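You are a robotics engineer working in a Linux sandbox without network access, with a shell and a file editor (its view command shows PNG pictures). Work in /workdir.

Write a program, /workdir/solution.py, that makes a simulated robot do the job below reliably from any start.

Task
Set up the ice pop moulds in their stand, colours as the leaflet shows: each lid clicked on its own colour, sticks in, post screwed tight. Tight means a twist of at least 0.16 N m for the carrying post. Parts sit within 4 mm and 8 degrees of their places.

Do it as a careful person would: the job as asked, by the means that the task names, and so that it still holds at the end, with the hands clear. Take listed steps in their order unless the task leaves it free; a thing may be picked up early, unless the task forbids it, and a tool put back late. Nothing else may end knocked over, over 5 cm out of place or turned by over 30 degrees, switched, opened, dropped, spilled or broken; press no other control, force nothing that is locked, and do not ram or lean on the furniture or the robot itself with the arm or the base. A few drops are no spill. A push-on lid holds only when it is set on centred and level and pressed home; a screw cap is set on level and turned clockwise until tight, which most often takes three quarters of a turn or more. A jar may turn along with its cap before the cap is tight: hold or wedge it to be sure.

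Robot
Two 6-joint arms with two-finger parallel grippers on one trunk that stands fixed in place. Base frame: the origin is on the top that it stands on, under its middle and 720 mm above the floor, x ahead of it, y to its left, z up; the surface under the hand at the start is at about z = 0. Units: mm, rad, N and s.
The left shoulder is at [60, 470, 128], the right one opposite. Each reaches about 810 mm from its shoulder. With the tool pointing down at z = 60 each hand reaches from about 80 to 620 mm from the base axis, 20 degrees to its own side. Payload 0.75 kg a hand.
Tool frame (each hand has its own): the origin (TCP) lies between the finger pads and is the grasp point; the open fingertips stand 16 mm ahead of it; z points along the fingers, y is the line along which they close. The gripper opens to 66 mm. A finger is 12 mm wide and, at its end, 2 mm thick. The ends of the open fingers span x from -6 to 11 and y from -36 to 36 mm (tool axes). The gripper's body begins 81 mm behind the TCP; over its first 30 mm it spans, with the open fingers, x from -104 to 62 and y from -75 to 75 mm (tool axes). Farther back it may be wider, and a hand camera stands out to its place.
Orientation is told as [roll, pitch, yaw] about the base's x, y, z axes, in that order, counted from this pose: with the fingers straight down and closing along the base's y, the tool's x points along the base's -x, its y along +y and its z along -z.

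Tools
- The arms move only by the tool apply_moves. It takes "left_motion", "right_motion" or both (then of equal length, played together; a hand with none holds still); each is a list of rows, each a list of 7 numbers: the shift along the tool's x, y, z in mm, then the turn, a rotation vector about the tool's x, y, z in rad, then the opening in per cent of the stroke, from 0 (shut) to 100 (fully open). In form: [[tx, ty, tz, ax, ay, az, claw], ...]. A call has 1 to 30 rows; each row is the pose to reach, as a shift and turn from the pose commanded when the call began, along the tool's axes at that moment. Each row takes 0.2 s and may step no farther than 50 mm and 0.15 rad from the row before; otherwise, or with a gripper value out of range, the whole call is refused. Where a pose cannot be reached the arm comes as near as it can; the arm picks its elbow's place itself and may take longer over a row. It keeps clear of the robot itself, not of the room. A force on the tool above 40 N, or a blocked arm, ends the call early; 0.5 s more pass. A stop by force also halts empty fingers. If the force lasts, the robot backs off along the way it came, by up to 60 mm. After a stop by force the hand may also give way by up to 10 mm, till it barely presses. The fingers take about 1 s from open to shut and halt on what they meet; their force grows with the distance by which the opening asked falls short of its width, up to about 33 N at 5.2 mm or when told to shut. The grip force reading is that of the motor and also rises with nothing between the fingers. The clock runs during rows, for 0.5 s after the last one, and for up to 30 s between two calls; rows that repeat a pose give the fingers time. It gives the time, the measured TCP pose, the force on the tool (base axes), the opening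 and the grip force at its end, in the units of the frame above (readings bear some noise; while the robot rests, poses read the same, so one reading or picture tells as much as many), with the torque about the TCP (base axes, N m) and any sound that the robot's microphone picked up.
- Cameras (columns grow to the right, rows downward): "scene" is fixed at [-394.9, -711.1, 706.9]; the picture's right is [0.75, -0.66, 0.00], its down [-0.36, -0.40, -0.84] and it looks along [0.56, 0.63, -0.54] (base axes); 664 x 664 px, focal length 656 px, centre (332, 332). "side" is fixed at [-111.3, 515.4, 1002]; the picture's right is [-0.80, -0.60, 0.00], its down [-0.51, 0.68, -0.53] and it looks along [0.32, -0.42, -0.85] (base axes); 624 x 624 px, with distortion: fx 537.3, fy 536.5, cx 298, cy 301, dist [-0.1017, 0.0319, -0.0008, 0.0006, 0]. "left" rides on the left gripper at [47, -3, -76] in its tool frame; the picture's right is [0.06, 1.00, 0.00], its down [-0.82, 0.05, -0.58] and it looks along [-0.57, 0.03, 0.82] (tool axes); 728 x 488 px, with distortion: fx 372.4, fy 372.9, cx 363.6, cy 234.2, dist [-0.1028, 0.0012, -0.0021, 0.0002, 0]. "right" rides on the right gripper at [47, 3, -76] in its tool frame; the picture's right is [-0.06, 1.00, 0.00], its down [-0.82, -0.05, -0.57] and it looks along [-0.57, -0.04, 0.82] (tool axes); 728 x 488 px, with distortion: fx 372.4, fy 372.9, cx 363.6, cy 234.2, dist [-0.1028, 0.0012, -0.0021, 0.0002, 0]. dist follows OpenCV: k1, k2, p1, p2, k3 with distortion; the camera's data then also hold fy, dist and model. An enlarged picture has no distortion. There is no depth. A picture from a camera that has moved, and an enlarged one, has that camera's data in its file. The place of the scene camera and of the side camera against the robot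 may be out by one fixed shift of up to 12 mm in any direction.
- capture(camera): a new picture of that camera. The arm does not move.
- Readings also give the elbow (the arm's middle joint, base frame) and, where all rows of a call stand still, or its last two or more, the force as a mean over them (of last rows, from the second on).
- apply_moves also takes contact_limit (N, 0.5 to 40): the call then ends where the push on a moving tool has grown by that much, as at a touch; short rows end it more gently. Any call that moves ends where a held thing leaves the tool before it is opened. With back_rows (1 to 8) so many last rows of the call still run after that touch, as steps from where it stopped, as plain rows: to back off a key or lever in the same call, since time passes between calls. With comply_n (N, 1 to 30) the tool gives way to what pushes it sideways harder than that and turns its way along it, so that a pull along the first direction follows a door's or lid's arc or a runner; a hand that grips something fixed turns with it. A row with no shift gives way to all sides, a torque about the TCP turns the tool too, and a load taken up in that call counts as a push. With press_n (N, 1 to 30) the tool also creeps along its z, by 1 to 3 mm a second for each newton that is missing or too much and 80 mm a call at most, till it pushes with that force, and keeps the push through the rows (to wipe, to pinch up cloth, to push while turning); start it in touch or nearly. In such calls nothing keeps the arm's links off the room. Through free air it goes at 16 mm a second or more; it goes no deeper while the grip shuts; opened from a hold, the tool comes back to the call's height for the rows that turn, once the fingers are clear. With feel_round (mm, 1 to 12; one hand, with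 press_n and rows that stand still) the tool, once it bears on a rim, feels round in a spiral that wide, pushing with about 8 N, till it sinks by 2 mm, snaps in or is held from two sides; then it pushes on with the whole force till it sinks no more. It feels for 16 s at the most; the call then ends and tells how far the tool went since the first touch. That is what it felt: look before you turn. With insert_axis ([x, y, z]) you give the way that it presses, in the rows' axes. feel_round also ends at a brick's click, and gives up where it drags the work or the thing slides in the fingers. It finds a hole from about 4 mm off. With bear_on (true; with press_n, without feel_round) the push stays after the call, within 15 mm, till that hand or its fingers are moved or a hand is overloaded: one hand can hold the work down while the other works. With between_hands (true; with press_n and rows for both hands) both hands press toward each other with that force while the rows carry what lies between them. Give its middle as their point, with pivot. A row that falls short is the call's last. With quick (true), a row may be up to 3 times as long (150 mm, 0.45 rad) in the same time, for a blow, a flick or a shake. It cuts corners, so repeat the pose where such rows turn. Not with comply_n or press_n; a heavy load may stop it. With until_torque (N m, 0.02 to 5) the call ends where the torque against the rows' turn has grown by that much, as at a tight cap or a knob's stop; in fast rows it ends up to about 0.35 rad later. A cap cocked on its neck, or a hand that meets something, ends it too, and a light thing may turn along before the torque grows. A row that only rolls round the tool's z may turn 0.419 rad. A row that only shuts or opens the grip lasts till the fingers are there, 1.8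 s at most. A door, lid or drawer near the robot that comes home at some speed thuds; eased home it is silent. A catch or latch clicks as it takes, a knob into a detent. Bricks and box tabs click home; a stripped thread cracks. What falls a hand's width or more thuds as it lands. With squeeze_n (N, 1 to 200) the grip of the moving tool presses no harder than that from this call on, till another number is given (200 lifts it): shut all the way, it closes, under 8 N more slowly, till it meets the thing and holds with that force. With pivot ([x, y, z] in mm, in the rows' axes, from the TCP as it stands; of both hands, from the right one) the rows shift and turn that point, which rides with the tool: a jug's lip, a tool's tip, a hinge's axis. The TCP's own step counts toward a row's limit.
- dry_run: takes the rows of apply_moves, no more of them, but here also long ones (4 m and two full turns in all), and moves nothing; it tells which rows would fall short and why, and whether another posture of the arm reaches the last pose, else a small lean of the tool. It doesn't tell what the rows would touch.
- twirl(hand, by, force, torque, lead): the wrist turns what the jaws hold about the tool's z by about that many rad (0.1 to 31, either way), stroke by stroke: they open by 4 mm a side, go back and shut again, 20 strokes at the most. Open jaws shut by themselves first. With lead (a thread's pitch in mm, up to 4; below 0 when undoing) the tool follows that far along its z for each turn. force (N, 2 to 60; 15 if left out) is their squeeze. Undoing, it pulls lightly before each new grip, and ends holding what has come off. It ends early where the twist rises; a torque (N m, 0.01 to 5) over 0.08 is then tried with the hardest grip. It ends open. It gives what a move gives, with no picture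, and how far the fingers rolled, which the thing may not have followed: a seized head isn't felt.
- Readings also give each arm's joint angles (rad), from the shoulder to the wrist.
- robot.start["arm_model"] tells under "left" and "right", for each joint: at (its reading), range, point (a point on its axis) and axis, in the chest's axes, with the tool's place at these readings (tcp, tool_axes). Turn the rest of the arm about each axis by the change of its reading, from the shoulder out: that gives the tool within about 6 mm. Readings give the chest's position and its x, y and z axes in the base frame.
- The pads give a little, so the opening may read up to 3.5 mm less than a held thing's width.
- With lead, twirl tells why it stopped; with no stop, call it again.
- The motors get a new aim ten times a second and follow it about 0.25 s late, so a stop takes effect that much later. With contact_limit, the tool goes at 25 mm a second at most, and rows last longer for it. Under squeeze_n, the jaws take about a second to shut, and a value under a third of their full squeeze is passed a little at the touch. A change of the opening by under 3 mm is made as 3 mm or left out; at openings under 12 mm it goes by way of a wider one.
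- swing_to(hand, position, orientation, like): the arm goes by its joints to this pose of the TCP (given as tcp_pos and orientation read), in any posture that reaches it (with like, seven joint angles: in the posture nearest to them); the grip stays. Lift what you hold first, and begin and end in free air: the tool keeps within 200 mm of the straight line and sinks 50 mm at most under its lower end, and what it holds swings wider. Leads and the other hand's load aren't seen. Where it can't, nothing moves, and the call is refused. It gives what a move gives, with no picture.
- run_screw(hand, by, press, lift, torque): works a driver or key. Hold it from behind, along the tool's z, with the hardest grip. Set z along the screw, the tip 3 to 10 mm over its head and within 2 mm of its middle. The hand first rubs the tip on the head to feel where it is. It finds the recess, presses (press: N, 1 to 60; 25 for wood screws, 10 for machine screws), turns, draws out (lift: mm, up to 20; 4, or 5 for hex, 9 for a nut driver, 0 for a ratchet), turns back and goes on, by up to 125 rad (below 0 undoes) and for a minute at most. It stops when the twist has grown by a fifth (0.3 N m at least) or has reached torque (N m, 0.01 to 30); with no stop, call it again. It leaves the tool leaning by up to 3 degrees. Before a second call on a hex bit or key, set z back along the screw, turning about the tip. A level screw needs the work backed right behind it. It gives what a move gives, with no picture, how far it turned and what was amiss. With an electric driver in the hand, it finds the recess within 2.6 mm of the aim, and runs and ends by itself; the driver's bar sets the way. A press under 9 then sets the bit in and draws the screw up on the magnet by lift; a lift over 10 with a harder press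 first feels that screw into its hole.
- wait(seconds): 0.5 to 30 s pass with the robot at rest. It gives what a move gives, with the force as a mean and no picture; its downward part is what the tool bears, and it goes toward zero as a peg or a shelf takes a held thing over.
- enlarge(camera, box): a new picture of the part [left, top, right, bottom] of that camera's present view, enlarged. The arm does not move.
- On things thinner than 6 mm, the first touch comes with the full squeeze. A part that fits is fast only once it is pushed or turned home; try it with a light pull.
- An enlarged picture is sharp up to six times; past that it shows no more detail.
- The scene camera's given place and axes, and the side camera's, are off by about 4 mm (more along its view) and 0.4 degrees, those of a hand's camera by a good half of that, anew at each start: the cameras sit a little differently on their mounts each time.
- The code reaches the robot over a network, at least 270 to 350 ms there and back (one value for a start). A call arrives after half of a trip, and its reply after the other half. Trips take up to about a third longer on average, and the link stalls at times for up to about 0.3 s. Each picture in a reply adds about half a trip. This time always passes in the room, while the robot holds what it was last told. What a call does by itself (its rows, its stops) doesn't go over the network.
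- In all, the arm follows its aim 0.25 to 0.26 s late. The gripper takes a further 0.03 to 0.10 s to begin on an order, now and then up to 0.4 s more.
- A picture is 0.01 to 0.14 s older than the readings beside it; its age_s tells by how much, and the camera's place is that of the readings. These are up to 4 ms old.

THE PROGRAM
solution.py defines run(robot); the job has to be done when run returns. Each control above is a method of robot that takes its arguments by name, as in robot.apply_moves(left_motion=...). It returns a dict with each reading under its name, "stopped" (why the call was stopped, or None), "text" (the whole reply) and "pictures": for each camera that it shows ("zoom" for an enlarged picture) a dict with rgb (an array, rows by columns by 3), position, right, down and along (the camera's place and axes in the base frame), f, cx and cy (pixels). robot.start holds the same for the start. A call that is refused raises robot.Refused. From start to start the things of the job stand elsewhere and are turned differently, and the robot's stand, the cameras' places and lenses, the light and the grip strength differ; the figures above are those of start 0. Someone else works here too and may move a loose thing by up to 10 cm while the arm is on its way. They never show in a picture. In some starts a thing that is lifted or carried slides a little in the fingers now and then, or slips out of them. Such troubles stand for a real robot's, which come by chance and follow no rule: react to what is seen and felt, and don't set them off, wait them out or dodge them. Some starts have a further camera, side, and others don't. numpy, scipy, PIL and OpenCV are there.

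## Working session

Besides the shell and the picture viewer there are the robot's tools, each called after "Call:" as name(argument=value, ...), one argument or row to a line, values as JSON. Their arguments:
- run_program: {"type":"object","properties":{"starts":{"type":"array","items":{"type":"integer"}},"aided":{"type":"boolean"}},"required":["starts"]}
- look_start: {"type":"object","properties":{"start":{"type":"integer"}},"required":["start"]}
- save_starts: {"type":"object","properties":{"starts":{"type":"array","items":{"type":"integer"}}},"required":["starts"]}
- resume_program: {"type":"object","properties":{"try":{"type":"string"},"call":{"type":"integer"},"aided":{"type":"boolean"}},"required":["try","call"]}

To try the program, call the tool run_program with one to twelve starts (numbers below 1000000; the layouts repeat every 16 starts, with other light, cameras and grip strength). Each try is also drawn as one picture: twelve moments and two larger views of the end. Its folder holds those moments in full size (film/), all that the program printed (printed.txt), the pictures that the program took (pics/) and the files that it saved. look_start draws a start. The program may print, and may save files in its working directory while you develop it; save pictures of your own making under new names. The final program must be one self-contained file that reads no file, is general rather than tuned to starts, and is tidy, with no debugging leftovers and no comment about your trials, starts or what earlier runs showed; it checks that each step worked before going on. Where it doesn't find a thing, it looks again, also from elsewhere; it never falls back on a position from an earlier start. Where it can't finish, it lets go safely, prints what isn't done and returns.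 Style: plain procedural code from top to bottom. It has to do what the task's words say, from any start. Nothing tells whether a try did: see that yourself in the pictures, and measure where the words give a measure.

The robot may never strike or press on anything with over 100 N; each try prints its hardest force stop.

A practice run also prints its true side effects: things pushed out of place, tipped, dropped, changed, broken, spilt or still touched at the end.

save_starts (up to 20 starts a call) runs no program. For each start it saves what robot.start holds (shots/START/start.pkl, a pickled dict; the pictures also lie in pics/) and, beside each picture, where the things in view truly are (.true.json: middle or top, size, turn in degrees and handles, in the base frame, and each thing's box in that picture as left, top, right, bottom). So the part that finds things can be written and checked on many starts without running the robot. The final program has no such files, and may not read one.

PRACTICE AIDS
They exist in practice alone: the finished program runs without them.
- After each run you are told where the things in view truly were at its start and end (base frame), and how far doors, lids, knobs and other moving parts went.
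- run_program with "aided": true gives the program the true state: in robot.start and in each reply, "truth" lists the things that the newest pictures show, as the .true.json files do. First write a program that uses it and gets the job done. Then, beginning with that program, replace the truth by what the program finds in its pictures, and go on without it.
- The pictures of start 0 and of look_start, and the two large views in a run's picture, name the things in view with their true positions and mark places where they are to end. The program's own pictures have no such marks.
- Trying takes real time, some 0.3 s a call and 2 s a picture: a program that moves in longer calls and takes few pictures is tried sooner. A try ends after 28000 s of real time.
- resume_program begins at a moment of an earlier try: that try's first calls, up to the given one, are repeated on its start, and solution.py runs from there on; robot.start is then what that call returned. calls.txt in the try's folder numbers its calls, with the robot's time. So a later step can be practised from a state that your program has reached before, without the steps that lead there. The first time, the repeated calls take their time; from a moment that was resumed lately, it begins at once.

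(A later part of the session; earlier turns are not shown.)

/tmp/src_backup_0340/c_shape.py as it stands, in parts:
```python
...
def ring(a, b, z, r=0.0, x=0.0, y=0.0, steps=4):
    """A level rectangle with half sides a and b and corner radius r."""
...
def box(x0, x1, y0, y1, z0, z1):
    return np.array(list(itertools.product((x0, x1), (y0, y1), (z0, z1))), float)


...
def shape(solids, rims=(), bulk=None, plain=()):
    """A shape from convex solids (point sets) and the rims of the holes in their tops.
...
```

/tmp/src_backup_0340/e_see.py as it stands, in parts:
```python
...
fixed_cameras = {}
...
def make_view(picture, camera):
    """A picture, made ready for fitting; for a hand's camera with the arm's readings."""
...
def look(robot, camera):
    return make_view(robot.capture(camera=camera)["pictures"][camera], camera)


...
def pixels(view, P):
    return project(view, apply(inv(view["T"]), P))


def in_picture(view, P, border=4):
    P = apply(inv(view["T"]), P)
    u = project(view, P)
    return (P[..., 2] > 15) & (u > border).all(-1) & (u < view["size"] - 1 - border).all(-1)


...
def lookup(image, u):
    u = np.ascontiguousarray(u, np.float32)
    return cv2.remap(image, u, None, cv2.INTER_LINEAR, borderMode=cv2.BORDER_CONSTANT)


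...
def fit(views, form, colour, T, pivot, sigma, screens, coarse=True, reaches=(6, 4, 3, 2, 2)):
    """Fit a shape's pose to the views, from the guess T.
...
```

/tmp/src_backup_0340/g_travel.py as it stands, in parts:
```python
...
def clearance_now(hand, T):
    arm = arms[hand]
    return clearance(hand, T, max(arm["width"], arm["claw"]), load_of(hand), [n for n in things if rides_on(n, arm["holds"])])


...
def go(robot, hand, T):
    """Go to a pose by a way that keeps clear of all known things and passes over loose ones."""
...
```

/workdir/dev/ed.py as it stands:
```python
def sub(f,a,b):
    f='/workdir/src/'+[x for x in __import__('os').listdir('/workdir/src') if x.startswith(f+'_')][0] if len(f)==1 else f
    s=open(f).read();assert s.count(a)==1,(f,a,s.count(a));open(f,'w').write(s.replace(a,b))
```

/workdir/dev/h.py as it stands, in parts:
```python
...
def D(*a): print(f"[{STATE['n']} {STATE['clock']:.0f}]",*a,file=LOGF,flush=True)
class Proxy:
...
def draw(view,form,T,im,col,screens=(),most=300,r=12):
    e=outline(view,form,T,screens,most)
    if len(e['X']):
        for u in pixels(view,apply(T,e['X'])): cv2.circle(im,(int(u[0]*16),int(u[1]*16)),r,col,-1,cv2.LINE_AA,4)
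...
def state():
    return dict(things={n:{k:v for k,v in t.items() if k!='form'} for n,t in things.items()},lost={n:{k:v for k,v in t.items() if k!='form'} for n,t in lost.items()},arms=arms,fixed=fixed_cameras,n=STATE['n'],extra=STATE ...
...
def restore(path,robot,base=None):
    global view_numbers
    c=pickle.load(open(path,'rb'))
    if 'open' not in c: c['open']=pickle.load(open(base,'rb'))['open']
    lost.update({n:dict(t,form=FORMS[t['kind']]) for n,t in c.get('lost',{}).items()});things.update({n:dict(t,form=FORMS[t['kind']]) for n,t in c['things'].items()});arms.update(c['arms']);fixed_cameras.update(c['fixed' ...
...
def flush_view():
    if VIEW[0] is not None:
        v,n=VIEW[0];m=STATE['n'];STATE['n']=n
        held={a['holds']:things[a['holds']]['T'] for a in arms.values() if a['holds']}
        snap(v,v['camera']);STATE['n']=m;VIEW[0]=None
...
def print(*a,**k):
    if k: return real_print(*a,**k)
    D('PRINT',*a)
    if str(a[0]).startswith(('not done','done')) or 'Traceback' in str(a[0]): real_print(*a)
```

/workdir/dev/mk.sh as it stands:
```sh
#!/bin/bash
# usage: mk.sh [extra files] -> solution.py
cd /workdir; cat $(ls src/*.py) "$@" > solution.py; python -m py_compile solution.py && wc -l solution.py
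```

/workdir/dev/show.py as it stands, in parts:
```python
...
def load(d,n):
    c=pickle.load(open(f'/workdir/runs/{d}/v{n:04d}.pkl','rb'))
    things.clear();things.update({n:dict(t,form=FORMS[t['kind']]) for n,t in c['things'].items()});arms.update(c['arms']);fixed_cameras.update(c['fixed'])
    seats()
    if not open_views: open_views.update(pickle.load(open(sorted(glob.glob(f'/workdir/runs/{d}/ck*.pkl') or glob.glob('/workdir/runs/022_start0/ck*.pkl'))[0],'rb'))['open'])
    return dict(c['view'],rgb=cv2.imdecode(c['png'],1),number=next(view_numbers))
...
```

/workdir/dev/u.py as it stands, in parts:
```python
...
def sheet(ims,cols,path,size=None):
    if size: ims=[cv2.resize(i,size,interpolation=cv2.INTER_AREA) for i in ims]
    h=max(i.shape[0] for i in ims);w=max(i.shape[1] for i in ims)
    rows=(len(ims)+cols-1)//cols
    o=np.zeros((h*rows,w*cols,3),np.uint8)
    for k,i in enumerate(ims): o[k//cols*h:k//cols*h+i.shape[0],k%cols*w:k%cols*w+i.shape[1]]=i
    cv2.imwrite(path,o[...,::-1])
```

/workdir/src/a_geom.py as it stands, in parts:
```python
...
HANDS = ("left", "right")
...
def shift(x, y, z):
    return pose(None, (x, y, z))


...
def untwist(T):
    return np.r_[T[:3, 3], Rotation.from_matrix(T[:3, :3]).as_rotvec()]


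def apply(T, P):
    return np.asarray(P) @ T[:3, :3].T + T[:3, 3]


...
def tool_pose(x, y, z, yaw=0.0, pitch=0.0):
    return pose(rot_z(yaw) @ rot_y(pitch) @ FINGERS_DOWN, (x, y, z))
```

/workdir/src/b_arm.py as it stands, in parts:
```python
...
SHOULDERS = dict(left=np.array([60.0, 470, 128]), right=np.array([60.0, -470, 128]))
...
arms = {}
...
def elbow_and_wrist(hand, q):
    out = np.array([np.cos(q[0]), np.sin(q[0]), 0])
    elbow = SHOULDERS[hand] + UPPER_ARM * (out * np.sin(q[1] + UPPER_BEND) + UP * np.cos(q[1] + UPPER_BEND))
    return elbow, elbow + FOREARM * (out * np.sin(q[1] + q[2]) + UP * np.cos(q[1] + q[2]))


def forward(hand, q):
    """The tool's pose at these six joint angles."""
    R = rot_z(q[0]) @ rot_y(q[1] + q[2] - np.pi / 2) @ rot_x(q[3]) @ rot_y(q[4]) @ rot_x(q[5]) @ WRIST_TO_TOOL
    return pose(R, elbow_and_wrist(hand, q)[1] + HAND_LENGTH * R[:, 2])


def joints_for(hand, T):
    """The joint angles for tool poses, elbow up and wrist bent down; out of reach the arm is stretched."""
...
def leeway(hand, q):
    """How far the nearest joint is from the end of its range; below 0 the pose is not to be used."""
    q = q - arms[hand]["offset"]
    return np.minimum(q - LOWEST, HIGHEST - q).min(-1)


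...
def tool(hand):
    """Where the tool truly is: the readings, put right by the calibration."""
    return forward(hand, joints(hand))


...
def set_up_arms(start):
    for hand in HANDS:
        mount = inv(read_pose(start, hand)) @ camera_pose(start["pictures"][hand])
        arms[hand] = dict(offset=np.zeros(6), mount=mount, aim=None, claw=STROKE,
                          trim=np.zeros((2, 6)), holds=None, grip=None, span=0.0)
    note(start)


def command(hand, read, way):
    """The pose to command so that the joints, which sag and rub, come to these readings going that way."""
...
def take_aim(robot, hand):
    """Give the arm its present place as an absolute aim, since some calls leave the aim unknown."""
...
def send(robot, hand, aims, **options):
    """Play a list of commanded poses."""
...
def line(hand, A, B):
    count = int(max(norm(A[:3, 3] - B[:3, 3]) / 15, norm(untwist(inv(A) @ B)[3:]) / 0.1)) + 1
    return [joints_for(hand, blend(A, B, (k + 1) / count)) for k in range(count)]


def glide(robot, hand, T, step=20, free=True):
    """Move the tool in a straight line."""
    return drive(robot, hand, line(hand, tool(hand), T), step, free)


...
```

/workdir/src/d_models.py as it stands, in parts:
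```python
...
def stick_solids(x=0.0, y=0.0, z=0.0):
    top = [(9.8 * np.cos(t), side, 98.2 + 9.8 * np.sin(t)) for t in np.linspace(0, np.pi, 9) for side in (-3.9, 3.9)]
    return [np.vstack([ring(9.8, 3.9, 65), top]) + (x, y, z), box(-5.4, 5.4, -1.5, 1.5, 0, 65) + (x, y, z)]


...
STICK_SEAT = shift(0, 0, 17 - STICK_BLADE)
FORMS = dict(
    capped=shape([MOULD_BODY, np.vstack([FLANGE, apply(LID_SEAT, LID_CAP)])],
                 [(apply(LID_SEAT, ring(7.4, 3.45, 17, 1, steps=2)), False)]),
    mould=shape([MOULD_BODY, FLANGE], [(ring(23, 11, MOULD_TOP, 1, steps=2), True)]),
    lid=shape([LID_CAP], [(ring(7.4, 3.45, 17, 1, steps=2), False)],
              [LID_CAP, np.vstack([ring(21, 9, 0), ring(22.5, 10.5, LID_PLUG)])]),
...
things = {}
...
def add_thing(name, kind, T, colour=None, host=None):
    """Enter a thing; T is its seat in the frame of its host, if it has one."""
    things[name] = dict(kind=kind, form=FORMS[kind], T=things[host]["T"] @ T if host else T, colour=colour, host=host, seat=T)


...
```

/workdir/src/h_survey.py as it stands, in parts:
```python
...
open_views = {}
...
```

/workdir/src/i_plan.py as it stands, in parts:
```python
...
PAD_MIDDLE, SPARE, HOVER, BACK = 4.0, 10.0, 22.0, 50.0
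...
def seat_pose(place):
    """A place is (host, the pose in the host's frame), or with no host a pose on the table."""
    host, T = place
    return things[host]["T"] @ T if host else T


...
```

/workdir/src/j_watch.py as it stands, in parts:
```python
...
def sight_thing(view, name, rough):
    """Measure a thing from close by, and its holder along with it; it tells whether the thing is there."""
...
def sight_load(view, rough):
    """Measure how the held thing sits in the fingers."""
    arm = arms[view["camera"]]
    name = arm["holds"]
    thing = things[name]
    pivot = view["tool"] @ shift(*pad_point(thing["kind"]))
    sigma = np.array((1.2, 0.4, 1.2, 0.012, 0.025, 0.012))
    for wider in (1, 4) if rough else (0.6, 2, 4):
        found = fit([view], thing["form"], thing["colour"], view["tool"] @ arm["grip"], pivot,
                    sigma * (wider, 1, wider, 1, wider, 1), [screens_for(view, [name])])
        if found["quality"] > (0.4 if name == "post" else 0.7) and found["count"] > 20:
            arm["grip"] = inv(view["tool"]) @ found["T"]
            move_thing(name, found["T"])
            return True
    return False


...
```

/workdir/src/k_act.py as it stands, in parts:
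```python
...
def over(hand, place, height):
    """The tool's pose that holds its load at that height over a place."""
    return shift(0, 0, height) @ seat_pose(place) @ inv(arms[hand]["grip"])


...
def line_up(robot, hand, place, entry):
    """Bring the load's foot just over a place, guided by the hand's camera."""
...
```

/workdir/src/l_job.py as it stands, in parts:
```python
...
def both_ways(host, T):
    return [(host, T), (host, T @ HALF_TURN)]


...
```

Call:
resume_program(
  try="025_start17",
  call=653,
)

```text
start 17: the program ran to its end; ended at 1742 s after 100 calls; force stops 1, the hardest at 40 N; side effects: pop stick3 is still touched; picture: runs/028_start17/film.png
truly, at the start (base frame, mm): red mould middle [489.0, 274.0, 44.0], turned -87.0 degrees; pop stick middle [270.0, -247.0, 61.0], turned -82.0 degrees; orange mould middle [395.0, 111.0, 44.0], turned 102.0 degrees; pop stick middle [276.0, -291.0, 61.0], turned -82.0 degrees; yellow mould middle [435.0, 207.0, 44.0], turned 174.0 degrees; pop stick middle [282.0, -336.0, 61.0], turned -82.0 degrees; green mould middle [220.0, 485.0, 44.0], turned -171.0 degrees; pop stick middle [226.0, -253.0, 61.0], turned -82.0 degrees; blue mould middle [397.0, 446.0, 44.0], turned 44.0 degrees; pop stick middle [233.0, -297.0, 61.0], turned -82.0 degrees; purple mould middle [120.0, 284.0, 44.0], turned 154.0 degrees; pop stick middle [239.0, -342.0, 61.0], turned -82.0 degrees; red lid middle [379.0, -263.0, 9.0], turned -74.0 degrees; orange lid middle [151.0, -282.0, 9.0], turned 124.0 degrees; yellow lid middle [345.0, -461.0, 9.0], turned -141.0 degrees; green lid middle [410.0, -83.0, 9.0], turned -121.0 degrees
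truly, at the end (base frame, mm): red mould middle [315.0, 104.0, 52.0], turned -90.0 degrees; pop stick middle [270.0, -247.0, 61.0], turned -82.0 degrees; orange mould middle [315.0, 19.0, 52.0], turned -90.0 degrees; pop stick middle [276.0, -291.0, 61.0], turned -82.0 degrees; yellow mould middle [315.0, -64.0, 52.0], turned 90.0 degrees; pop stick middle [282.0, -336.0, 61.0], turned -82.0 degrees; green mould middle [236.0, 105.0, 52.0], turned 90.0 degrees; pop stick middle [315.0, 104.0, 184.0], turned -90.0 degrees; blue mould middle [234.0, 19.0, 52.0], turned -90.0 degrees; pop stick middle [233.0, -297.0, 61.0], turned -82.0 degrees; purple mould middle [235.0, -65.0, 52.0], turned 90.0 degrees; pop stick middle [239.0, -342.0, 61.0], turned -82.0 degrees; red lid middle [315.0, 104.0, 98.0], turned -91.0 degrees; orange lid middle [315.0, 19.0, 98.0], turned -90.0 degrees; yellow lid middle [315.0, -64.0, 98.0], turned 90.0 degrees; green lid middle [236.0, 105.0, 98.0], turned 89.0 degrees
```

```bash
cd /workdir; grep -e HOVER -e LOW -e SEEN -e MORE -e FAIL runs/028_start17/dev.txt
```

```text
[661 1597] HOVER [ 0.3  0.7 67.3] [-0.1  0.   0. ]
[662 1599] LOW True [ 0.2  0.1 56.4] [-0.1 -0.1 -0.1]
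[663 1599] SEEN [ 0.2 -1.7 57.7] [-0.  -0.1 -0.7]
[671 1614] HOVER [ 0.2  1.5 67.6] [ 0.1 -0.  -0. ]
[672 1616] LOW False [ 0.4  2.8 63.2] [ 0.5 -0.2  0. ]
[673 1616] SEEN [ 0.   4.6 64.6] [ 3.4  0.5 -0.4]
[675 1620] MORE [ 1.3  3.5 64.6] [ 1.3 -1.4  0.1] [-4.3  5.1 -4.6]
[686 1638] HOVER [-0.8  0.1 67.7] [-0.2  0.2 -0.1]
[687 1640] LOW False [ 0.1  1.1 63.2] [ 0.4 -0.6  0.1]
[688 1640] SEEN [-0.1 -0.2 64.5] [ 0.5 -0.5 -0.4]
[690 1643] MORE [ 2.   3.5 64.3] [ 1.  -1.3  0.3] [ 5.1 -6.4  5.2]
[699 1658] HOVER [-0.4  0.6 67.6] [-0.1 -0.  -0.1]
[700 1660] LOW False [-0.3  1.7 62.3] [ 0.5 -0.5  0.1]
[701 1660] SEEN [-0.8  3.  64. ] [ 2.3  0.2 -0.7]
[703 1664] MORE [ 0.2  4.1 64. ] [ 1.3 -1.2  0.2] [ 2.1 -3.7  2.6]
[712 1678] HOVER [-0.7  0.4 68.1] [ 0.1 -0.1  0.2]
[713 1680] LOW False [ 0.1  1.8 62.2] [ 0.5 -0.5  0.2]
[714 1680] SEEN [-0.4  2.9 64. ] [ 2.2 -0.1 -0.3]
[716 1684] MORE [ 0.2  2.8 64. ] [ 1.1 -1.1  0.1] [-3.5  3.3 -2.8]
[723 1696] HOVER [-0.3  0.6 68.2] [0.1 0.1 0.2]
[724 1697] LOW False [ 0.6  1.3 62.6] [ 0.3 -0.5  0.1]
[725 1697] SEEN [ 0.2  2.6 64.4] [ 1.9 -0.3 -0.3]
[727 1702] MORE [ 1.4  3.4 64.5] [ 1.2 -1.1  0.1] [-3.6  3.3 -3.3]
[734 1711] FAILED in line_up the stick 1 cannot be made out in the hand
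[743 1727] HOVER [-0.9 -0.1 68. ] [-0.1  0.1 -0.1]
[744 1728] LOW False [-0.1  1.7 63.4] [ 0.7 -0.3 -0.1]
[745 1728] SEEN [-0.3  2.3 64.5] [ 1.8 -0.  -0.4]
[747 1733] MORE [ 1.3  3.  64.2] [ 1.3 -1.4  0.1] [ 3.7 -3.9  3.4]
[751 1738] FAILED in line_up the stick 1 cannot be made out in the hand
[753 1741] FAILED in line_up the stick 1 cannot be made out in the hand
```

```bash
cd /workdir; python dev/show.py 028_start17:663,673,688,701,714,717 -c 3 -s 4 -k 315,30,425,120 -r 1
```

```text
(no output)
```

View /workdir/v/a.png

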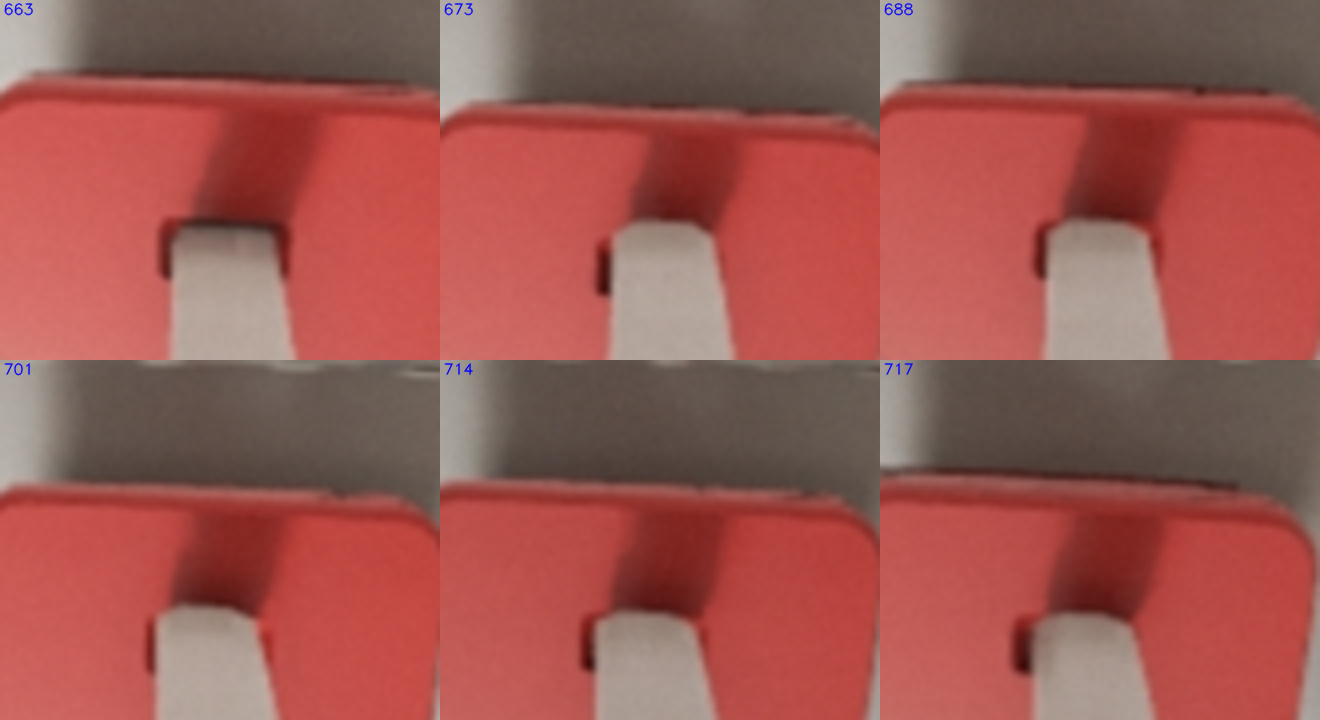

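```bash
cd /workdir; sed -i 's/found\["quality"\] > (0.4 if name == "post" else 0.7)/found["quality"] > (0.4 if name == "post" else 0.7 if thing["colour"] else 0.55)/' src/j_watch.py; cat > dev/exp11.py <<'EOF'

def run(robot):
    robot=Proxy(robot)
    restore('/workdir/runs/025_start17/ck0653.pkl',robot)
    hand='left';place=min(both_ways('red lid',STICK_SEAT),key=lambda p:norm(untwist(inv(seat_pose(p))@things['stick 1']['T'])[3:]))
    for k in range(4):
        try:
            line_up(robot,hand,place,65)
            S=seat_pose(place);G=arms[hand]['grip'].copy();M=things['red mould']['T'].copy()
            for z in (None,66.5,65,63.5,61,57):
                if z: glide(robot,hand,shift(0,0,z)@S@inv(G),10,False)
                v=look(robot,hand);sight_load(v,False);sight_thing(v,place[0],False)
                a=(inv(S)@tool(hand)@G)[:3,3];b=(inv(S)@tool(hand)@arms[hand]['grip'])[:3,3]-a;c=apply(inv(S)@seat_pose(place),(0,0,65))-(0,0,65)
                D('STEP',z,'read',a.round(1),'inhand',b.round(1),'lid',c.round(1),'rel',(a+b-c).round(1),arms[hand]['force'])
            glide(robot,hand,over(hand,place,65+HOVER),12,False)
        except Failed as e: D(e)
    flush_view()
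EOF
dev/mk.sh dev/h.py dev/exp11.py
```

```text
2216 solution.py
```

Call:
resume_program(
  try="025_start17",
  call=653,
)

```text
start 17: the program ran to its end; ended at 1703 s after 79 calls; force stops 0; side effects: pop stick3 is still touched; picture: runs/029_start17/film.png
truly, at the start (base frame, mm): red mould middle [489.0, 274.0, 44.0], turned -87.0 degrees; pop stick middle [270.0, -247.0, 61.0], turned -82.0 degrees; orange mould middle [395.0, 111.0, 44.0], turned 102.0 degrees; pop stick middle [276.0, -291.0, 61.0], turned -82.0 degrees; yellow mould middle [435.0, 207.0, 44.0], turned 174.0 degrees; pop stick middle [282.0, -336.0, 61.0], turned -82.0 degrees; green mould middle [220.0, 485.0, 44.0], turned -171.0 degrees; pop stick middle [226.0, -253.0, 61.0], turned -82.0 degrees; blue mould middle [397.0, 446.0, 44.0], turned 44.0 degrees; pop stick middle [233.0, -297.0, 61.0], turned -82.0 degrees; purple mould middle [120.0, 284.0, 44.0], turned 154.0 degrees; pop stick middle [239.0, -342.0, 61.0], turned -82.0 degrees; red lid middle [379.0, -263.0, 9.0], turned -74.0 degrees; orange lid middle [151.0, -282.0, 9.0], turned 124.0 degrees; yellow lid middle [345.0, -461.0, 9.0], turned -141.0 degrees; green lid middle [410.0, -83.0, 9.0], turned -121.0 degrees
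truly, at the end (base frame, mm): red mould middle [315.0, 104.0, 52.0], turned -90.0 degrees; pop stick middle [270.0, -247.0, 61.0], turned -82.0 degrees; orange mould middle [315.0, 19.0, 52.0], turned -90.0 degrees; pop stick middle [276.0, -291.0, 61.0], turned -82.0 degrees; yellow mould middle [315.0, -64.0, 52.0], turned 90.0 degrees; pop stick middle [282.0, -336.0, 61.0], turned -82.0 degrees; green mould middle [236.0, 105.0, 52.0], turned 90.0 degrees; pop stick middle [318.0, 105.0, 183.0], turned -91.0 degrees; blue mould middle [234.0, 19.0, 52.0], turned -90.0 degrees; pop stick middle [233.0, -297.0, 61.0], turned -82.0 degrees; purple mould middle [235.0, -65.0, 52.0], turned 90.0 degrees; pop stick middle [239.0, -342.0, 61.0], turned -82.0 degrees; red lid middle [315.0, 104.0, 98.0], turned -91.0 degrees; orange lid middle [315.0, 19.0, 98.0], turned -90.0 degrees; yellow lid middle [315.0, -64.0, 98.0], turned 90.0 degrees; green lid middle [236.0, 105.0, 98.0], turned 89.0 degrees
```

```bash
cd /workdir; grep -e STEP -e FAIL runs/029_start17/dev.txt | cut -d' ' -f1,4-
```

```text
[661 None read [-0.4  0.3 67.3] inhand [ 0.2 -1.1  0.1] lid [-0.  -0.2  0.2] rel [-0.2 -0.6 67.3] [ 5.8 -6.9  4.1]
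[663 66.5 read [ 0.4  0.2 66. ] inhand [ 0.2 -1.2  0.4] lid [ 0.2 -0.1 -0.1] rel [ 0.4 -0.9 66.4] [ 5.  -4.3  2.5]
[665 65 read [-0.   0.5 64.6] inhand [ 0.2 -1.3  0.4] lid [-0.1 -0.1  0. ] rel [ 0.3 -0.7 65. ] [  7.5 -11.2   5.7]
[667 63.5 read [ 0.1  0.7 63.6] inhand [ 0.2 -1.2  0.5] lid [ 0.1  0.1 -0.1] rel [ 0.2 -0.6 64.2] [ 6.6 -7.4  3. ]
[669 61 read [-0.4 -0.2 60.5] inhand [ 0.3 -1.3  0.5] lid [ 0.2  0.6 -0.5] rel [-0.4 -2.1 61.4] [ 1.2 -0.2 -0.8]
[671 57 read [-0.7 -0.8 56.4] inhand [ 0.2 -1.4  0.6] lid [-0.3  0.2 -0.7] rel [-0.2 -2.4 57.7] [-7.7  8.7 -7.7]
[682 None read [-0.   0.  69.4] inhand [-0.1  0.9 -0.3] lid [-0.   0.2  0.3] rel [-0.   0.7 68.8] [ 6.  -8.9  4. ]
[684 66.5 read [-0.4 -0.3 65.9] inhand [ 0.1 -0.   0. ] lid [ 0.2 -0.  -0.4] rel [-0.5 -0.3 66.3] [-4.7  5.5 -6.2]
[686 65 read [ 1.1  1.2 65.9] inhand [-0.5  3.8  0.6] lid [ 0.2  0.6 -0.4] rel [ 0.4  4.4 66.8] [ 0.5 -0.6 -1.7]
[688 63.5 read [-0.2  0.4 63.2] inhand [-0.5  4.3  0.9] lid [-0.1  0.7 -0.5] rel [-0.7  4.  64.5] [-1.2  1.5 -3.2]
[690 61 read [ 0.4  1.3 63.1] inhand [-0.4  3.4  0.7] lid [-0.2  1.  -0.5] rel [ 0.2  3.7 64.2] [ 5.9 -9.3  5.8]
[692 57 read [ 0.5  1.9 62.9] inhand [-0.8  3.1  0.8] lid [-0.4  1.3 -0.7] rel [ 0.1  3.8 64.4] [-0.9  0.8  1.4]
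[702 None read [ 1.1  0.9 68.3] inhand [ 0.  -0.  -0.2] lid [ 0.1 -0.3 -0.5] rel [ 1.   1.2 68.6] [ 2.1 -5.   1.9]
[704 66.5 read [-0.3  0.7 66. ] inhand [ 0.2 -1.3  0.2] lid [-0.  -0.4 -0.5] rel [-0.  -0.2 66.7] [ 6.1 -9.4  4.6]
[706 65 read [ 0.3  1.8 65.6] inhand [ 0.3 -1.5  0.6] lid [ 0.1  0.3 -0.4] rel [ 0.5  0.1 66.6] [ 1.9 -4.   1. ]
[708 63.5 read [-0.6  0.7 64.6] inhand [ 0.3 -1.6  0.9] lid [ 0.1 -0.4 -0.3] rel [-0.4 -0.4 65.8] [ 1.  -3.7  1.9]
[710 61 read [-0.5  1.8 61.9] inhand [ 0.3 -1.4  0.9] lid [ 0.2  0.7 -0.9] rel [-0.4 -0.3 63.7] [-5.3  5.6 -4.3]
[712 57 read [ 0.4  2.7 61.9] inhand [-0.3  1.6  1.3] lid [ 0.2  0.6 -0.9] rel [-0.1  3.7 64.2] [ 7.8 -9.8 10.5]
[721 None read [-0.1  0.1 68.4] inhand [ 0.1 -0.1 -0.2] lid [-0.3 -0.   0.2] rel [ 0.3 -0.  68.1] [ 4.4 -4.8  1.8]
[723 66.5 read [ 1.   0.9 67.6] inhand [ 0.1 -0.2 -0.2] lid [ 0.1 -0.2  0.1] rel [ 1.1  0.9 67.3] [ 6.4 -9.5  5.5]
[725 65 read [-1.   1.4 64.5] inhand [ 0.3 -1.1  0.2] lid [-0.1  0.2 -0.6] rel [-0.6  0.1 65.4] [-1.   1.9 -3.3]
[727 63.5 read [ 0.   2.5 63.9] inhand [-0.4  2.2  0.8] lid [-0.4  0.5 -0.7] rel [ 0.   4.1 65.4] [  8.8 -11.3   7. ]
[729 61 read [-0.9  1.1 62.5] inhand [ 0.2 -1.1  0.8] lid [-0.   0.2 -0.3] rel [-0.7 -0.3 63.7] [-6.   8.7 -7.6]
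[731 57 read [-0.4  2.3 62.3] inhand [ 0.2 -1.3  0.9] lid [-0.2  0.7 -0.5] rel [ 0.1  0.3 63.7] [ 2.2 -3.7  4.8]
```

```bash
cd /workdir; cat > dev/exp11.py <<'EOF'

def run(robot):
    robot=Proxy(robot)
    restore('/workdir/runs/025_start17/ck0653.pkl',robot)
    hand='left';place=min(both_ways('red lid',STICK_SEAT),key=lambda p:norm(untwist(inv(seat_pose(p))@things['stick 1']['T'])[3:]))
    out=[]
    def zoom(cam,P,half):
        v=look(robot,cam);u=pixels(v,P)
        p=robot.enlarge(camera=cam,box=[int(u[0]-half),int(u[1]-half),int(u[0]+half),int(u[1]+half)])['pictures']['zoom']
        out.append((cam,v,p,pickle.loads(pickle.dumps(state())),robot.capture(camera=cam)['pictures'][cam]))
    tip=lambda:things['stick 1']['T'][:3,3]
    zoom('left',tip(),50)
    glide(robot,hand,over(hand,place,65+6));zoom('left',tip(),50)
    glide(robot,hand,over(hand,place,65+60))
    for c in fixed_cameras: zoom(c,tip()+(0,0,20),40)
    P=tip()
    T=tool_pose(P[0],P[1]-150,P[2]+0,np.pi/2,-0.75)
    for yaw in (np.pi/2,-np.pi/2):
      for pitch in (-0.9,-0.6,0.6,0.9):
        T=tool_pose(P[0]-5,P[1]-135,P[2]+30,yaw,pitch);cam=T@arms['right']['mount']
        D(yaw,pitch,leeway('right',joints_for('right',T)),apply(inv(cam),P))
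        if leeway('right',joints_for('right',T))>0.02 and in_picture(dict(open_views['right'],T=cam),P[None],60)[0] and len(out)<6 and clearance_now('right',T)>10:
            go(robot,'right',T);zoom('right',P+(0,0,15),70)
    pickle.dump(out,open('z.pkl','wb'))
    flush_view()
EOF
dev/mk.sh dev/h.py dev/exp11.py
```

```text
2224 solution.py
```

Call:
resume_program(
  try="025_start17",
  call=653,
)

```text
start 17: the program ran to its end; ended at 1614 s after 23 calls; force stops 0; side effects: pop stick3 is still touched; picture: runs/030_start17/film.png
truly, at the start (base frame, mm): red mould middle [489.0, 274.0, 44.0], turned -87.0 degrees; pop stick middle [270.0, -247.0, 61.0], turned -82.0 degrees; orange mould middle [395.0, 111.0, 44.0], turned 102.0 degrees; pop stick middle [276.0, -291.0, 61.0], turned -82.0 degrees; yellow mould middle [435.0, 207.0, 44.0], turned 174.0 degrees; pop stick middle [282.0, -336.0, 61.0], turned -82.0 degrees; green mould middle [220.0, 485.0, 44.0], turned -171.0 degrees; pop stick middle [226.0, -253.0, 61.0], turned -82.0 degrees; blue mould middle [397.0, 446.0, 44.0], turned 44.0 degrees; pop stick middle [233.0, -297.0, 61.0], turned -82.0 degrees; purple mould middle [120.0, 284.0, 44.0], turned 154.0 degrees; pop stick middle [239.0, -342.0, 61.0], turned -82.0 degrees; red lid middle [379.0, -263.0, 9.0], turned -74.0 degrees; orange lid middle [151.0, -282.0, 9.0], turned 124.0 degrees; yellow lid middle [345.0, -461.0, 9.0], turned -141.0 degrees; green lid middle [410.0, -83.0, 9.0], turned -121.0 degrees
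truly, at the end (base frame, mm): red mould middle [316.0, 104.0, 52.0], turned -90.0 degrees; pop stick middle [270.0, -247.0, 61.0], turned -82.0 degrees; orange mould middle [315.0, 19.0, 52.0], turned -90.0 degrees; pop stick middle [276.0, -291.0, 61.0], turned -82.0 degrees; yellow mould middle [315.0, -64.0, 52.0], turned 90.0 degrees; pop stick middle [282.0, -336.0, 61.0], turned -82.0 degrees; green mould middle [236.0, 105.0, 52.0], turned 90.0 degrees; pop stick middle [316.0, 105.0, 223.0], turned -91.0 degrees; blue mould middle [234.0, 19.0, 52.0], turned -90.0 degrees; pop stick middle [233.0, -297.0, 61.0], turned -82.0 degrees; purple mould middle [235.0, -65.0, 52.0], turned 90.0 degrees; pop stick middle [239.0, -342.0, 61.0], turned -82.0 degrees; red lid middle [316.0, 104.0, 98.0], turned -91.0 degrees; orange lid middle [315.0, 19.0, 98.0], turned -90.0 degrees; yellow lid middle [315.0, -64.0, 98.0], turned 90.0 degrees; green lid middle [236.0, 105.0, 98.0], turned 89.0 degrees
```

```bash
cd /workdir; cat > /tmp/a.py <<'EOF'
exec(open('/workdir/dev/lib.py').read())
z=pickle.load(open('/workdir/runs/030_start17/z.pkl','rb'))
for cam,v,p,st,q in z: print(cam,p['rgb'].shape,{k:np.round(x,2) for k,x in p.items() if k in('f','fy','cx','cy','dist','along','position')},np.round(q['along'],2))
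sheet([cv2.resize(p['rgb'],(480,480),interpolation=cv2.INTER_AREA) for _,_,p,_,_ in z],3,'/workdir/v/a.png')
EOF
python /tmp/a.py
```

```text
left (485, 728, 3) {'position': array([360.4, 111.5, 309.3]), 'along': array([-0.6 , -0.04, -0.8 ]), 'f': np.float64(1723.7), 'cx': np.float64(333.2), 'cy': np.float64(913.5)} [-0.6  -0.04 -0.8 ]
left (485, 728, 3) {'position': array([361.2, 110.2, 292.5]), 'along': array([-0.6 , -0.05, -0.8 ]), 'f': np.float64(1723.7), 'cx': np.float64(333.2), 'cy': np.float64(913.5)} [-0.6  -0.05 -0.8 ]
scene (664, 664, 3) {'position': array([482.5, 826.6, 656. ]), 'along': array([-0.26, -0.74, -0.62]), 'f': np.float64(6047.9), 'cx': np.float64(871.5), 'cy': np.float64(954.5)} [-0.26 -0.74 -0.62]
side (624, 624, 3) {'position': array([-434. , -910.2,  826.1]), 'along': array([ 0.56,  0.64, -0.52]), 'f': np.float64(5730.5), 'cx': np.float64(747.6), 'cy': np.float64(794.9)} [ 0.56  0.64 -0.52]
right (485, 728, 3) {'position': array([ 308.5, -117.8,  203.9]), 'along': array([ 0.01,  1.  , -0.09]), 'f': np.float64(1282.8), 'cx': np.float64(376.5), 'cy': np.float64(302.3)} [ 0.01  1.   -0.09]
right (485, 728, 3) {'position': array([ 309.1, -111.6,  232. ]), 'along': array([ 0.03,  0.93, -0.37]), 'f': np.float64(1274.2), 'cx': np.float64(355.5), 'cy': np.float64(79.2)} [ 0.03  0.93 -0.37]
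```

View /workdir/v/a.png

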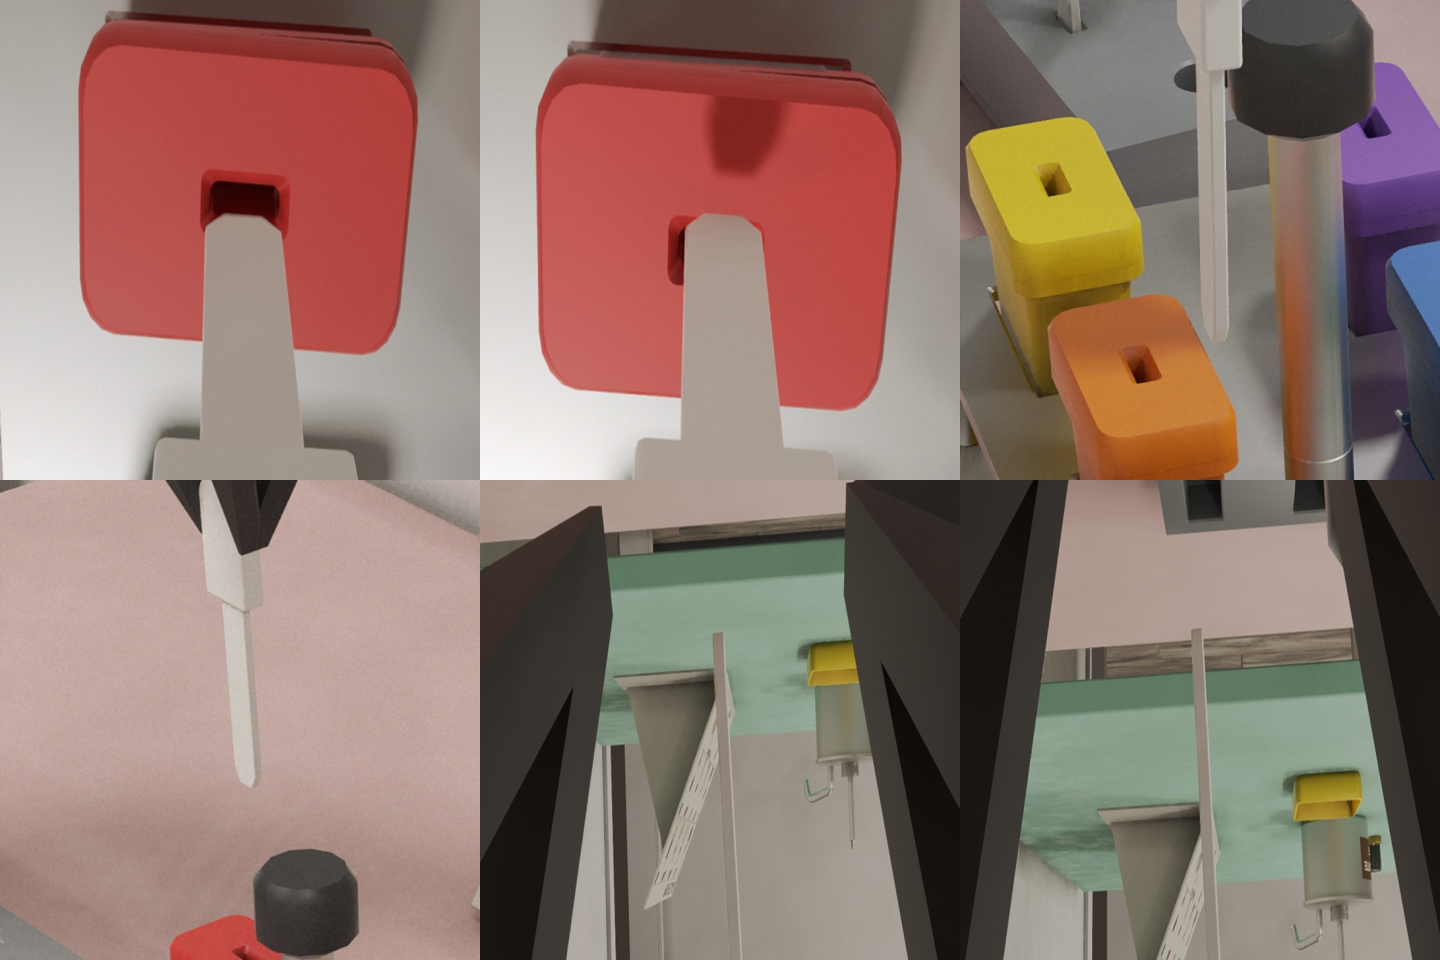

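```bash
cd /workdir; cat > /tmp/a.py <<'EOF'
exec(open('/workdir/dev/lib.py').read())
z=pickle.load(open('/workdir/runs/030_start17/z.pkl','rb'))
def stick(tw,th,w=5.4,t=1.5,L=65,hw=9.8,ht=3.9,top=108):
    tp=[(hw*np.cos(a),s,top-hw+hw*np.sin(a)) for a in np.linspace(0,np.pi,9) for s in(-ht,ht)]
    return shape([np.vstack([ring(hw,ht,L),tp]),np.vstack([ring(tw,t,0),ring(w,t,th),ring(w,t,L)])])
ims=[]
for cam,v,p,st,q in z:
    things.clear();things.update({n:dict(t,form=FORMS[t['kind']]) for n,t in st['things'].items()});arms.update(st['arms']);fixed_cameras.update(st['fixed'])
    V=make_view(p,cam);V['clear']=np.ones(V['size'][::-1],np.uint8);T=things['stick 1']['T'];F=stick(2.7,5)
    f=fit([V],F,None,T,shift(*T[:3,3]),(3,3,3,.02,.02,.02),[[]],True,(20,12,6,4,3,2))
    print(cam,f['quality'],f['count'],f['x'][:3])
    # rectify onto the stick's near face
    T=f['T'];eye=apply(inv(T),V['T'][:3,3]);s=25
    if abs(eye[1])>0.3*abs(eye[0]):
        X=np.stack(np.meshgrid(np.arange(-8,8,1/s),[1.5*np.sign(eye[1])],np.arange(14,-3,-1/s),indexing='ij'),-1)[:,0].transpose(1,0,2)
    else:
        X=np.stack(np.meshgrid([2.7*np.sign(eye[0])],np.arange(-8,8,1/s),np.arange(14,-3,-1/s),indexing='ij'),-1)[0].transpose(1,0,2)
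    im=lookup(V['rgb'],pixels(V,apply(T,X)))
    for k in range(0,18):
        cv2.line(im,(k*s,0),(k*s,12),(0,0,255));cv2.line(im,(0,k*s),(12,k*s),(0,0,255))
    ims.append(im)
sheet(ims[:5],5,'/workdir/v/a.png')
EOF
python /tmp/a.py
```

```text
left 0.7670682730923695 191 [ 2.03 -0.15  1.43]
left 0.5929203539823009 67 [ 1.18 -0.2  -2.35]
scene 0.937888198757764 151 [-0.45  2.23 -0.29]
side 0.9369369369369369 208 [ 0.08 -1.05 -0.57]
right 0.984 123 [ 0.68  0.85 -1.09]
right 0.9322033898305084 110 [ 0.22 -0.68 -1.45]
```

View /workdir/v/a.png

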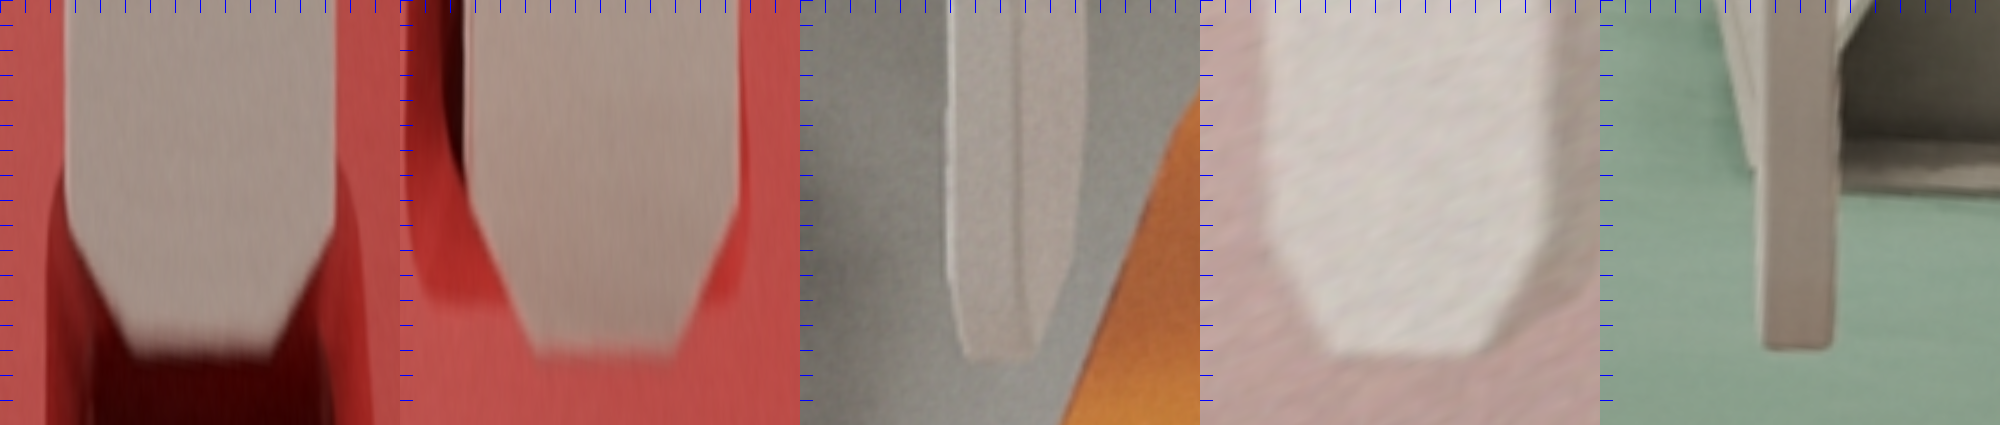

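```bash
cd /workdir; cat > /tmp/e.py <<'EOF'
exec(open('/workdir/dev/ed.py').read())
sub('d','''    return [np.vstack([ring(9.8, 3.9, 65), top]) + (x, y, z), box(-5.4, 5.4, -1.5, 1.5, 0, 65) + (x, y, z)]''','''    blade = [ring(2.9, 1.5, 0), ring(5.45, 1.5, 5), ring(5.45, 1.5, 65)]
    return [np.vstack([ring(9.8, 3.9, 65), top]) + (x, y, z), np.vstack(blade) + (x, y, z)]''')
EOF
python /tmp/e.py; cat > /tmp/a.py <<'EOF'
import sys;sys.argv=['x']
exec(open('/workdir/dev/show.py').read())
ims=[]
for d in ('029_start17',):
  G=None
  for n in sorted(int(f[-8:-4]) for f in glob.glob(f'/workdir/runs/{d}/v*.pkl')):
    v=load(d,n);a=arms['left']
    G=a['grip'].copy() if G is None else G
    r=[]
    for s in (0,1):
        if s: a['grip']=G
        ok=sight_load(v,False);r.append(a['grip'][:3,3].round(1))
    print(n,ok,*r)
    if n in(655,661,686,688,727,731): ims.append(cv2.resize(draw(v,FORMS['stick'],things['stick 1']['T'],r=6)[40:260,290:450],None,fx=2,fy=2))
sheet(ims,6,'/workdir/v/a.png')
EOF
python /tmp/a.py
```

```text
655 True [  4.4  -0.1 101.9] [  4.4  -0.1 101.9]
658 True [  4.2  -0.1 103.4] [  2.5   0.1 102.2]
661 True [  2.3   0.1 103. ] [  4.6  -0.2 101.8]
663 True [  2.3   0.1 103. ] [  2.    0.2 101.7]
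665 True [  2.3   0.1 102.9] [  2.    0.2 101.9]
667 True [  2.4   0.2 102.9] [  2.2   0.2 101.8]
669 True [  2.4   0.2 102.9] [  2.1   0.2 101.8]
671 True [  2.3   0.2 102.7] [  2.1   0.1 101.8]
674 True [  4.3  -0.1 103.2] [  4.6  -0.2 102. ]
678 True [  4.1  -0.1 103.9] [  2.6   0.  102.2]
682 True [  4.1  -0.1 103.6] [  4.6  -0.2 101.8]
684 True [  2.5   0.2 103.3] [  2.    0.2 101.7]
686 True [  4.3  -0.1 103.2] [  4.9  -0.3 101.2]
688 True [  6.9  -0.4 102.7] [  3.6  -0.1 101.9]
690 True [  5.9  -0.4 102.8] [  4.9  -0.3 101.3]
692 True [  5.5  -0.7 102.5] [  5.   -0.6 101.1]
695 True [  4.4  -0.4 103.2] [  4.5  -0.4 102. ]
698 True [  4.2  -0.3 104. ] [  4.6  -0.4 101.9]
702 True [  4.1  -0.3 104.1] [  4.6  -0.4 101.9]
704 True [  2.9  -0.1 104. ] [  4.6  -0.4 101.8]
706 True [  2.5  -0.1 103.4] [  2.   -0.1 101.7]
708 True [  2.4  -0.1 103.1] [  2.1  -0.1 101.8]
710 True [  2.6  -0.1 103.1] [  2.3  -0.1 102. ]
712 True [  5.4  -0.6 102.5] [  5.   -0.5 101.1]
715 True [  4.4  -0.3 103. ] [  4.6  -0.3 102. ]
717 True [  4.1  -0.3 104.1] [  4.6  -0.4 101.9]
721 True [  4.1  -0.3 104.2] [  2.4  -0.1 102.1]
723 True [  4.   -0.2 104.3] [  4.7  -0.4 101.8]
725 True [  2.8  -0.1 103.9] [  2.    0.  101.7]
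727 True [  5.6  -0.6 103. ] [  5.   -0.5 101.1]
729 True [  2.7  -0.1 103.3] [  2.1   0.  101.7]
731 True [  2.6  -0.  103.2] [  5.6  -0.5 101. ]
```

```bash
cd /workdir; cat > /tmp/a.py <<'EOF'
exec(open('/workdir/dev/lib.py').read())
def jac(hand,q):
    T=forward(hand,q)
    return np.array([np.r_[(U:=forward(hand,q+d))[:3,3]-T[:3,3],Rotation.from_matrix(U[:3,:3]@T[:3,:3].T).as_rotvec()]/1e-5 for d in np.eye(6)*1e-5]).T
for d in ('025_start17','025_start18','025_start19','025_start20'):
  for hand in HANDS:
    A=[];b=[]
    for f in sorted(glob.glob(f'/workdir/runs/{d}/v*.pkl')):
        c=pickle.load(open(f,'rb'))
        if c['view']['camera']!=hand or (d[-2:]=='18' and c['n']>460) or (d[-2:]=='19' and c['n']>400): continue
        a=c['arms'][hand];q=a['read'];e=joints_for(hand,a['aim'])-q
        M=inv(jac(hand,q)).T[:3]
        r=norm((elbow_and_wrist(hand,q)[1]-SHOULDERS[hand])[:2])
        A.append(np.c_[M*e,M[:,1:3],M[:,1]*r/400]);b.append(a['force'])
    A=np.vstack(A);b=np.concatenate(b)
    x=least_squares(lambda x:A@x*1000-b,np.zeros(9),loss='soft_l1').x
    print(d,hand,len(b)//3,x.round(1),np.percentile(abs(A@x*1000-b),(50,90)))
EOF
python /tmp/a.py
```

```text
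025_start17 left 98 [-121.4 -119.2  -63.4  241.6  406.6   47.4    1.    -0.1   -2.4] [2.73 8.14]
025_start17 right 80 [ 51.9 -70.5  31.  113.   67.8  13.9  -0.8   0.4   0.1] [1.93 7.08]
025_start18 left 57 [-100.3 -124.7 -159.8  175.3  116.8   77.5    0.9   -0.5   -2.7] [2.16 6.9 ]
025_start18 right 33 [-83.3 -15.4 -87.8  69.8 132.9  -6.1  -2.8  -0.6   2.9] [1.93 8.07]
025_start19 left 44 [-86.5 -66.3 -80.4  21.  202.5  45.9   0.8  -0.2  -1.9] [1.64 7.33]
025_start19 right 36 [ -52.2 -221.9   53.4   -8.6  292.    23.2    1.2    0.7   -5.1] [2.35 6.23]
025_start20 left 95 [-107.2  -48.2 -139.7  428.7  309.    29.2    0.6   -0.8   -1. ] [ 3.64 11.2 ]
025_start20 right 82 [ -95.   -87.5  -39.1 -305.8   52.8   83.5    0.3   -0.1   -1.6] [2.64 8.56]
```

```bash
cd /workdir; cat > dev/exp10.py <<'EOF'

def jac(hand,q):
    T=forward(hand,q)
    return np.array([np.r_[((U:=forward(hand,q+d))[:3,3]-T[:3,3])/1000,Rotation.from_matrix(U[:3,:3]@T[:3,:3].T).as_rotvec()]/1e-5 for d in np.eye(6)*1e-5]).T
def run(robot):
    set_up_arms(robot.start);add_thing("robot","robot",np.eye(4))
    rng=np.random.default_rng(1);np.set_printoptions(precision=1,suppress=True)
    for h in HANDS:
        take_aim(robot,h)
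        q=arms[h]['read'];A=[];B=[]
        for k in range(40):
            c=joints_for(h,command(h,q,0))+rng.normal(size=6)*[.004,.02,.01,.006,.006,.006]
            r=send(robot,h,[forward(h,c)]*3)
            A.append(c-arms[h]['read']);B.append(-jac(h,arms[h]['read']).T@np.r_[r[h+'_ft_force'],r[h+'_torque']])
        A=np.array(A);B=np.array(B)
        print(h,[np.polyfit(A[:,j],B[:,j],1)[0].round(1).item() for j in range(6)],[np.corrcoef(A[:,j],B[:,j])[0,1].round(2).item() for j in range(6)])
EOF
dev/mk.sh dev/exp10.py
```

```text
2112 solution.py
```

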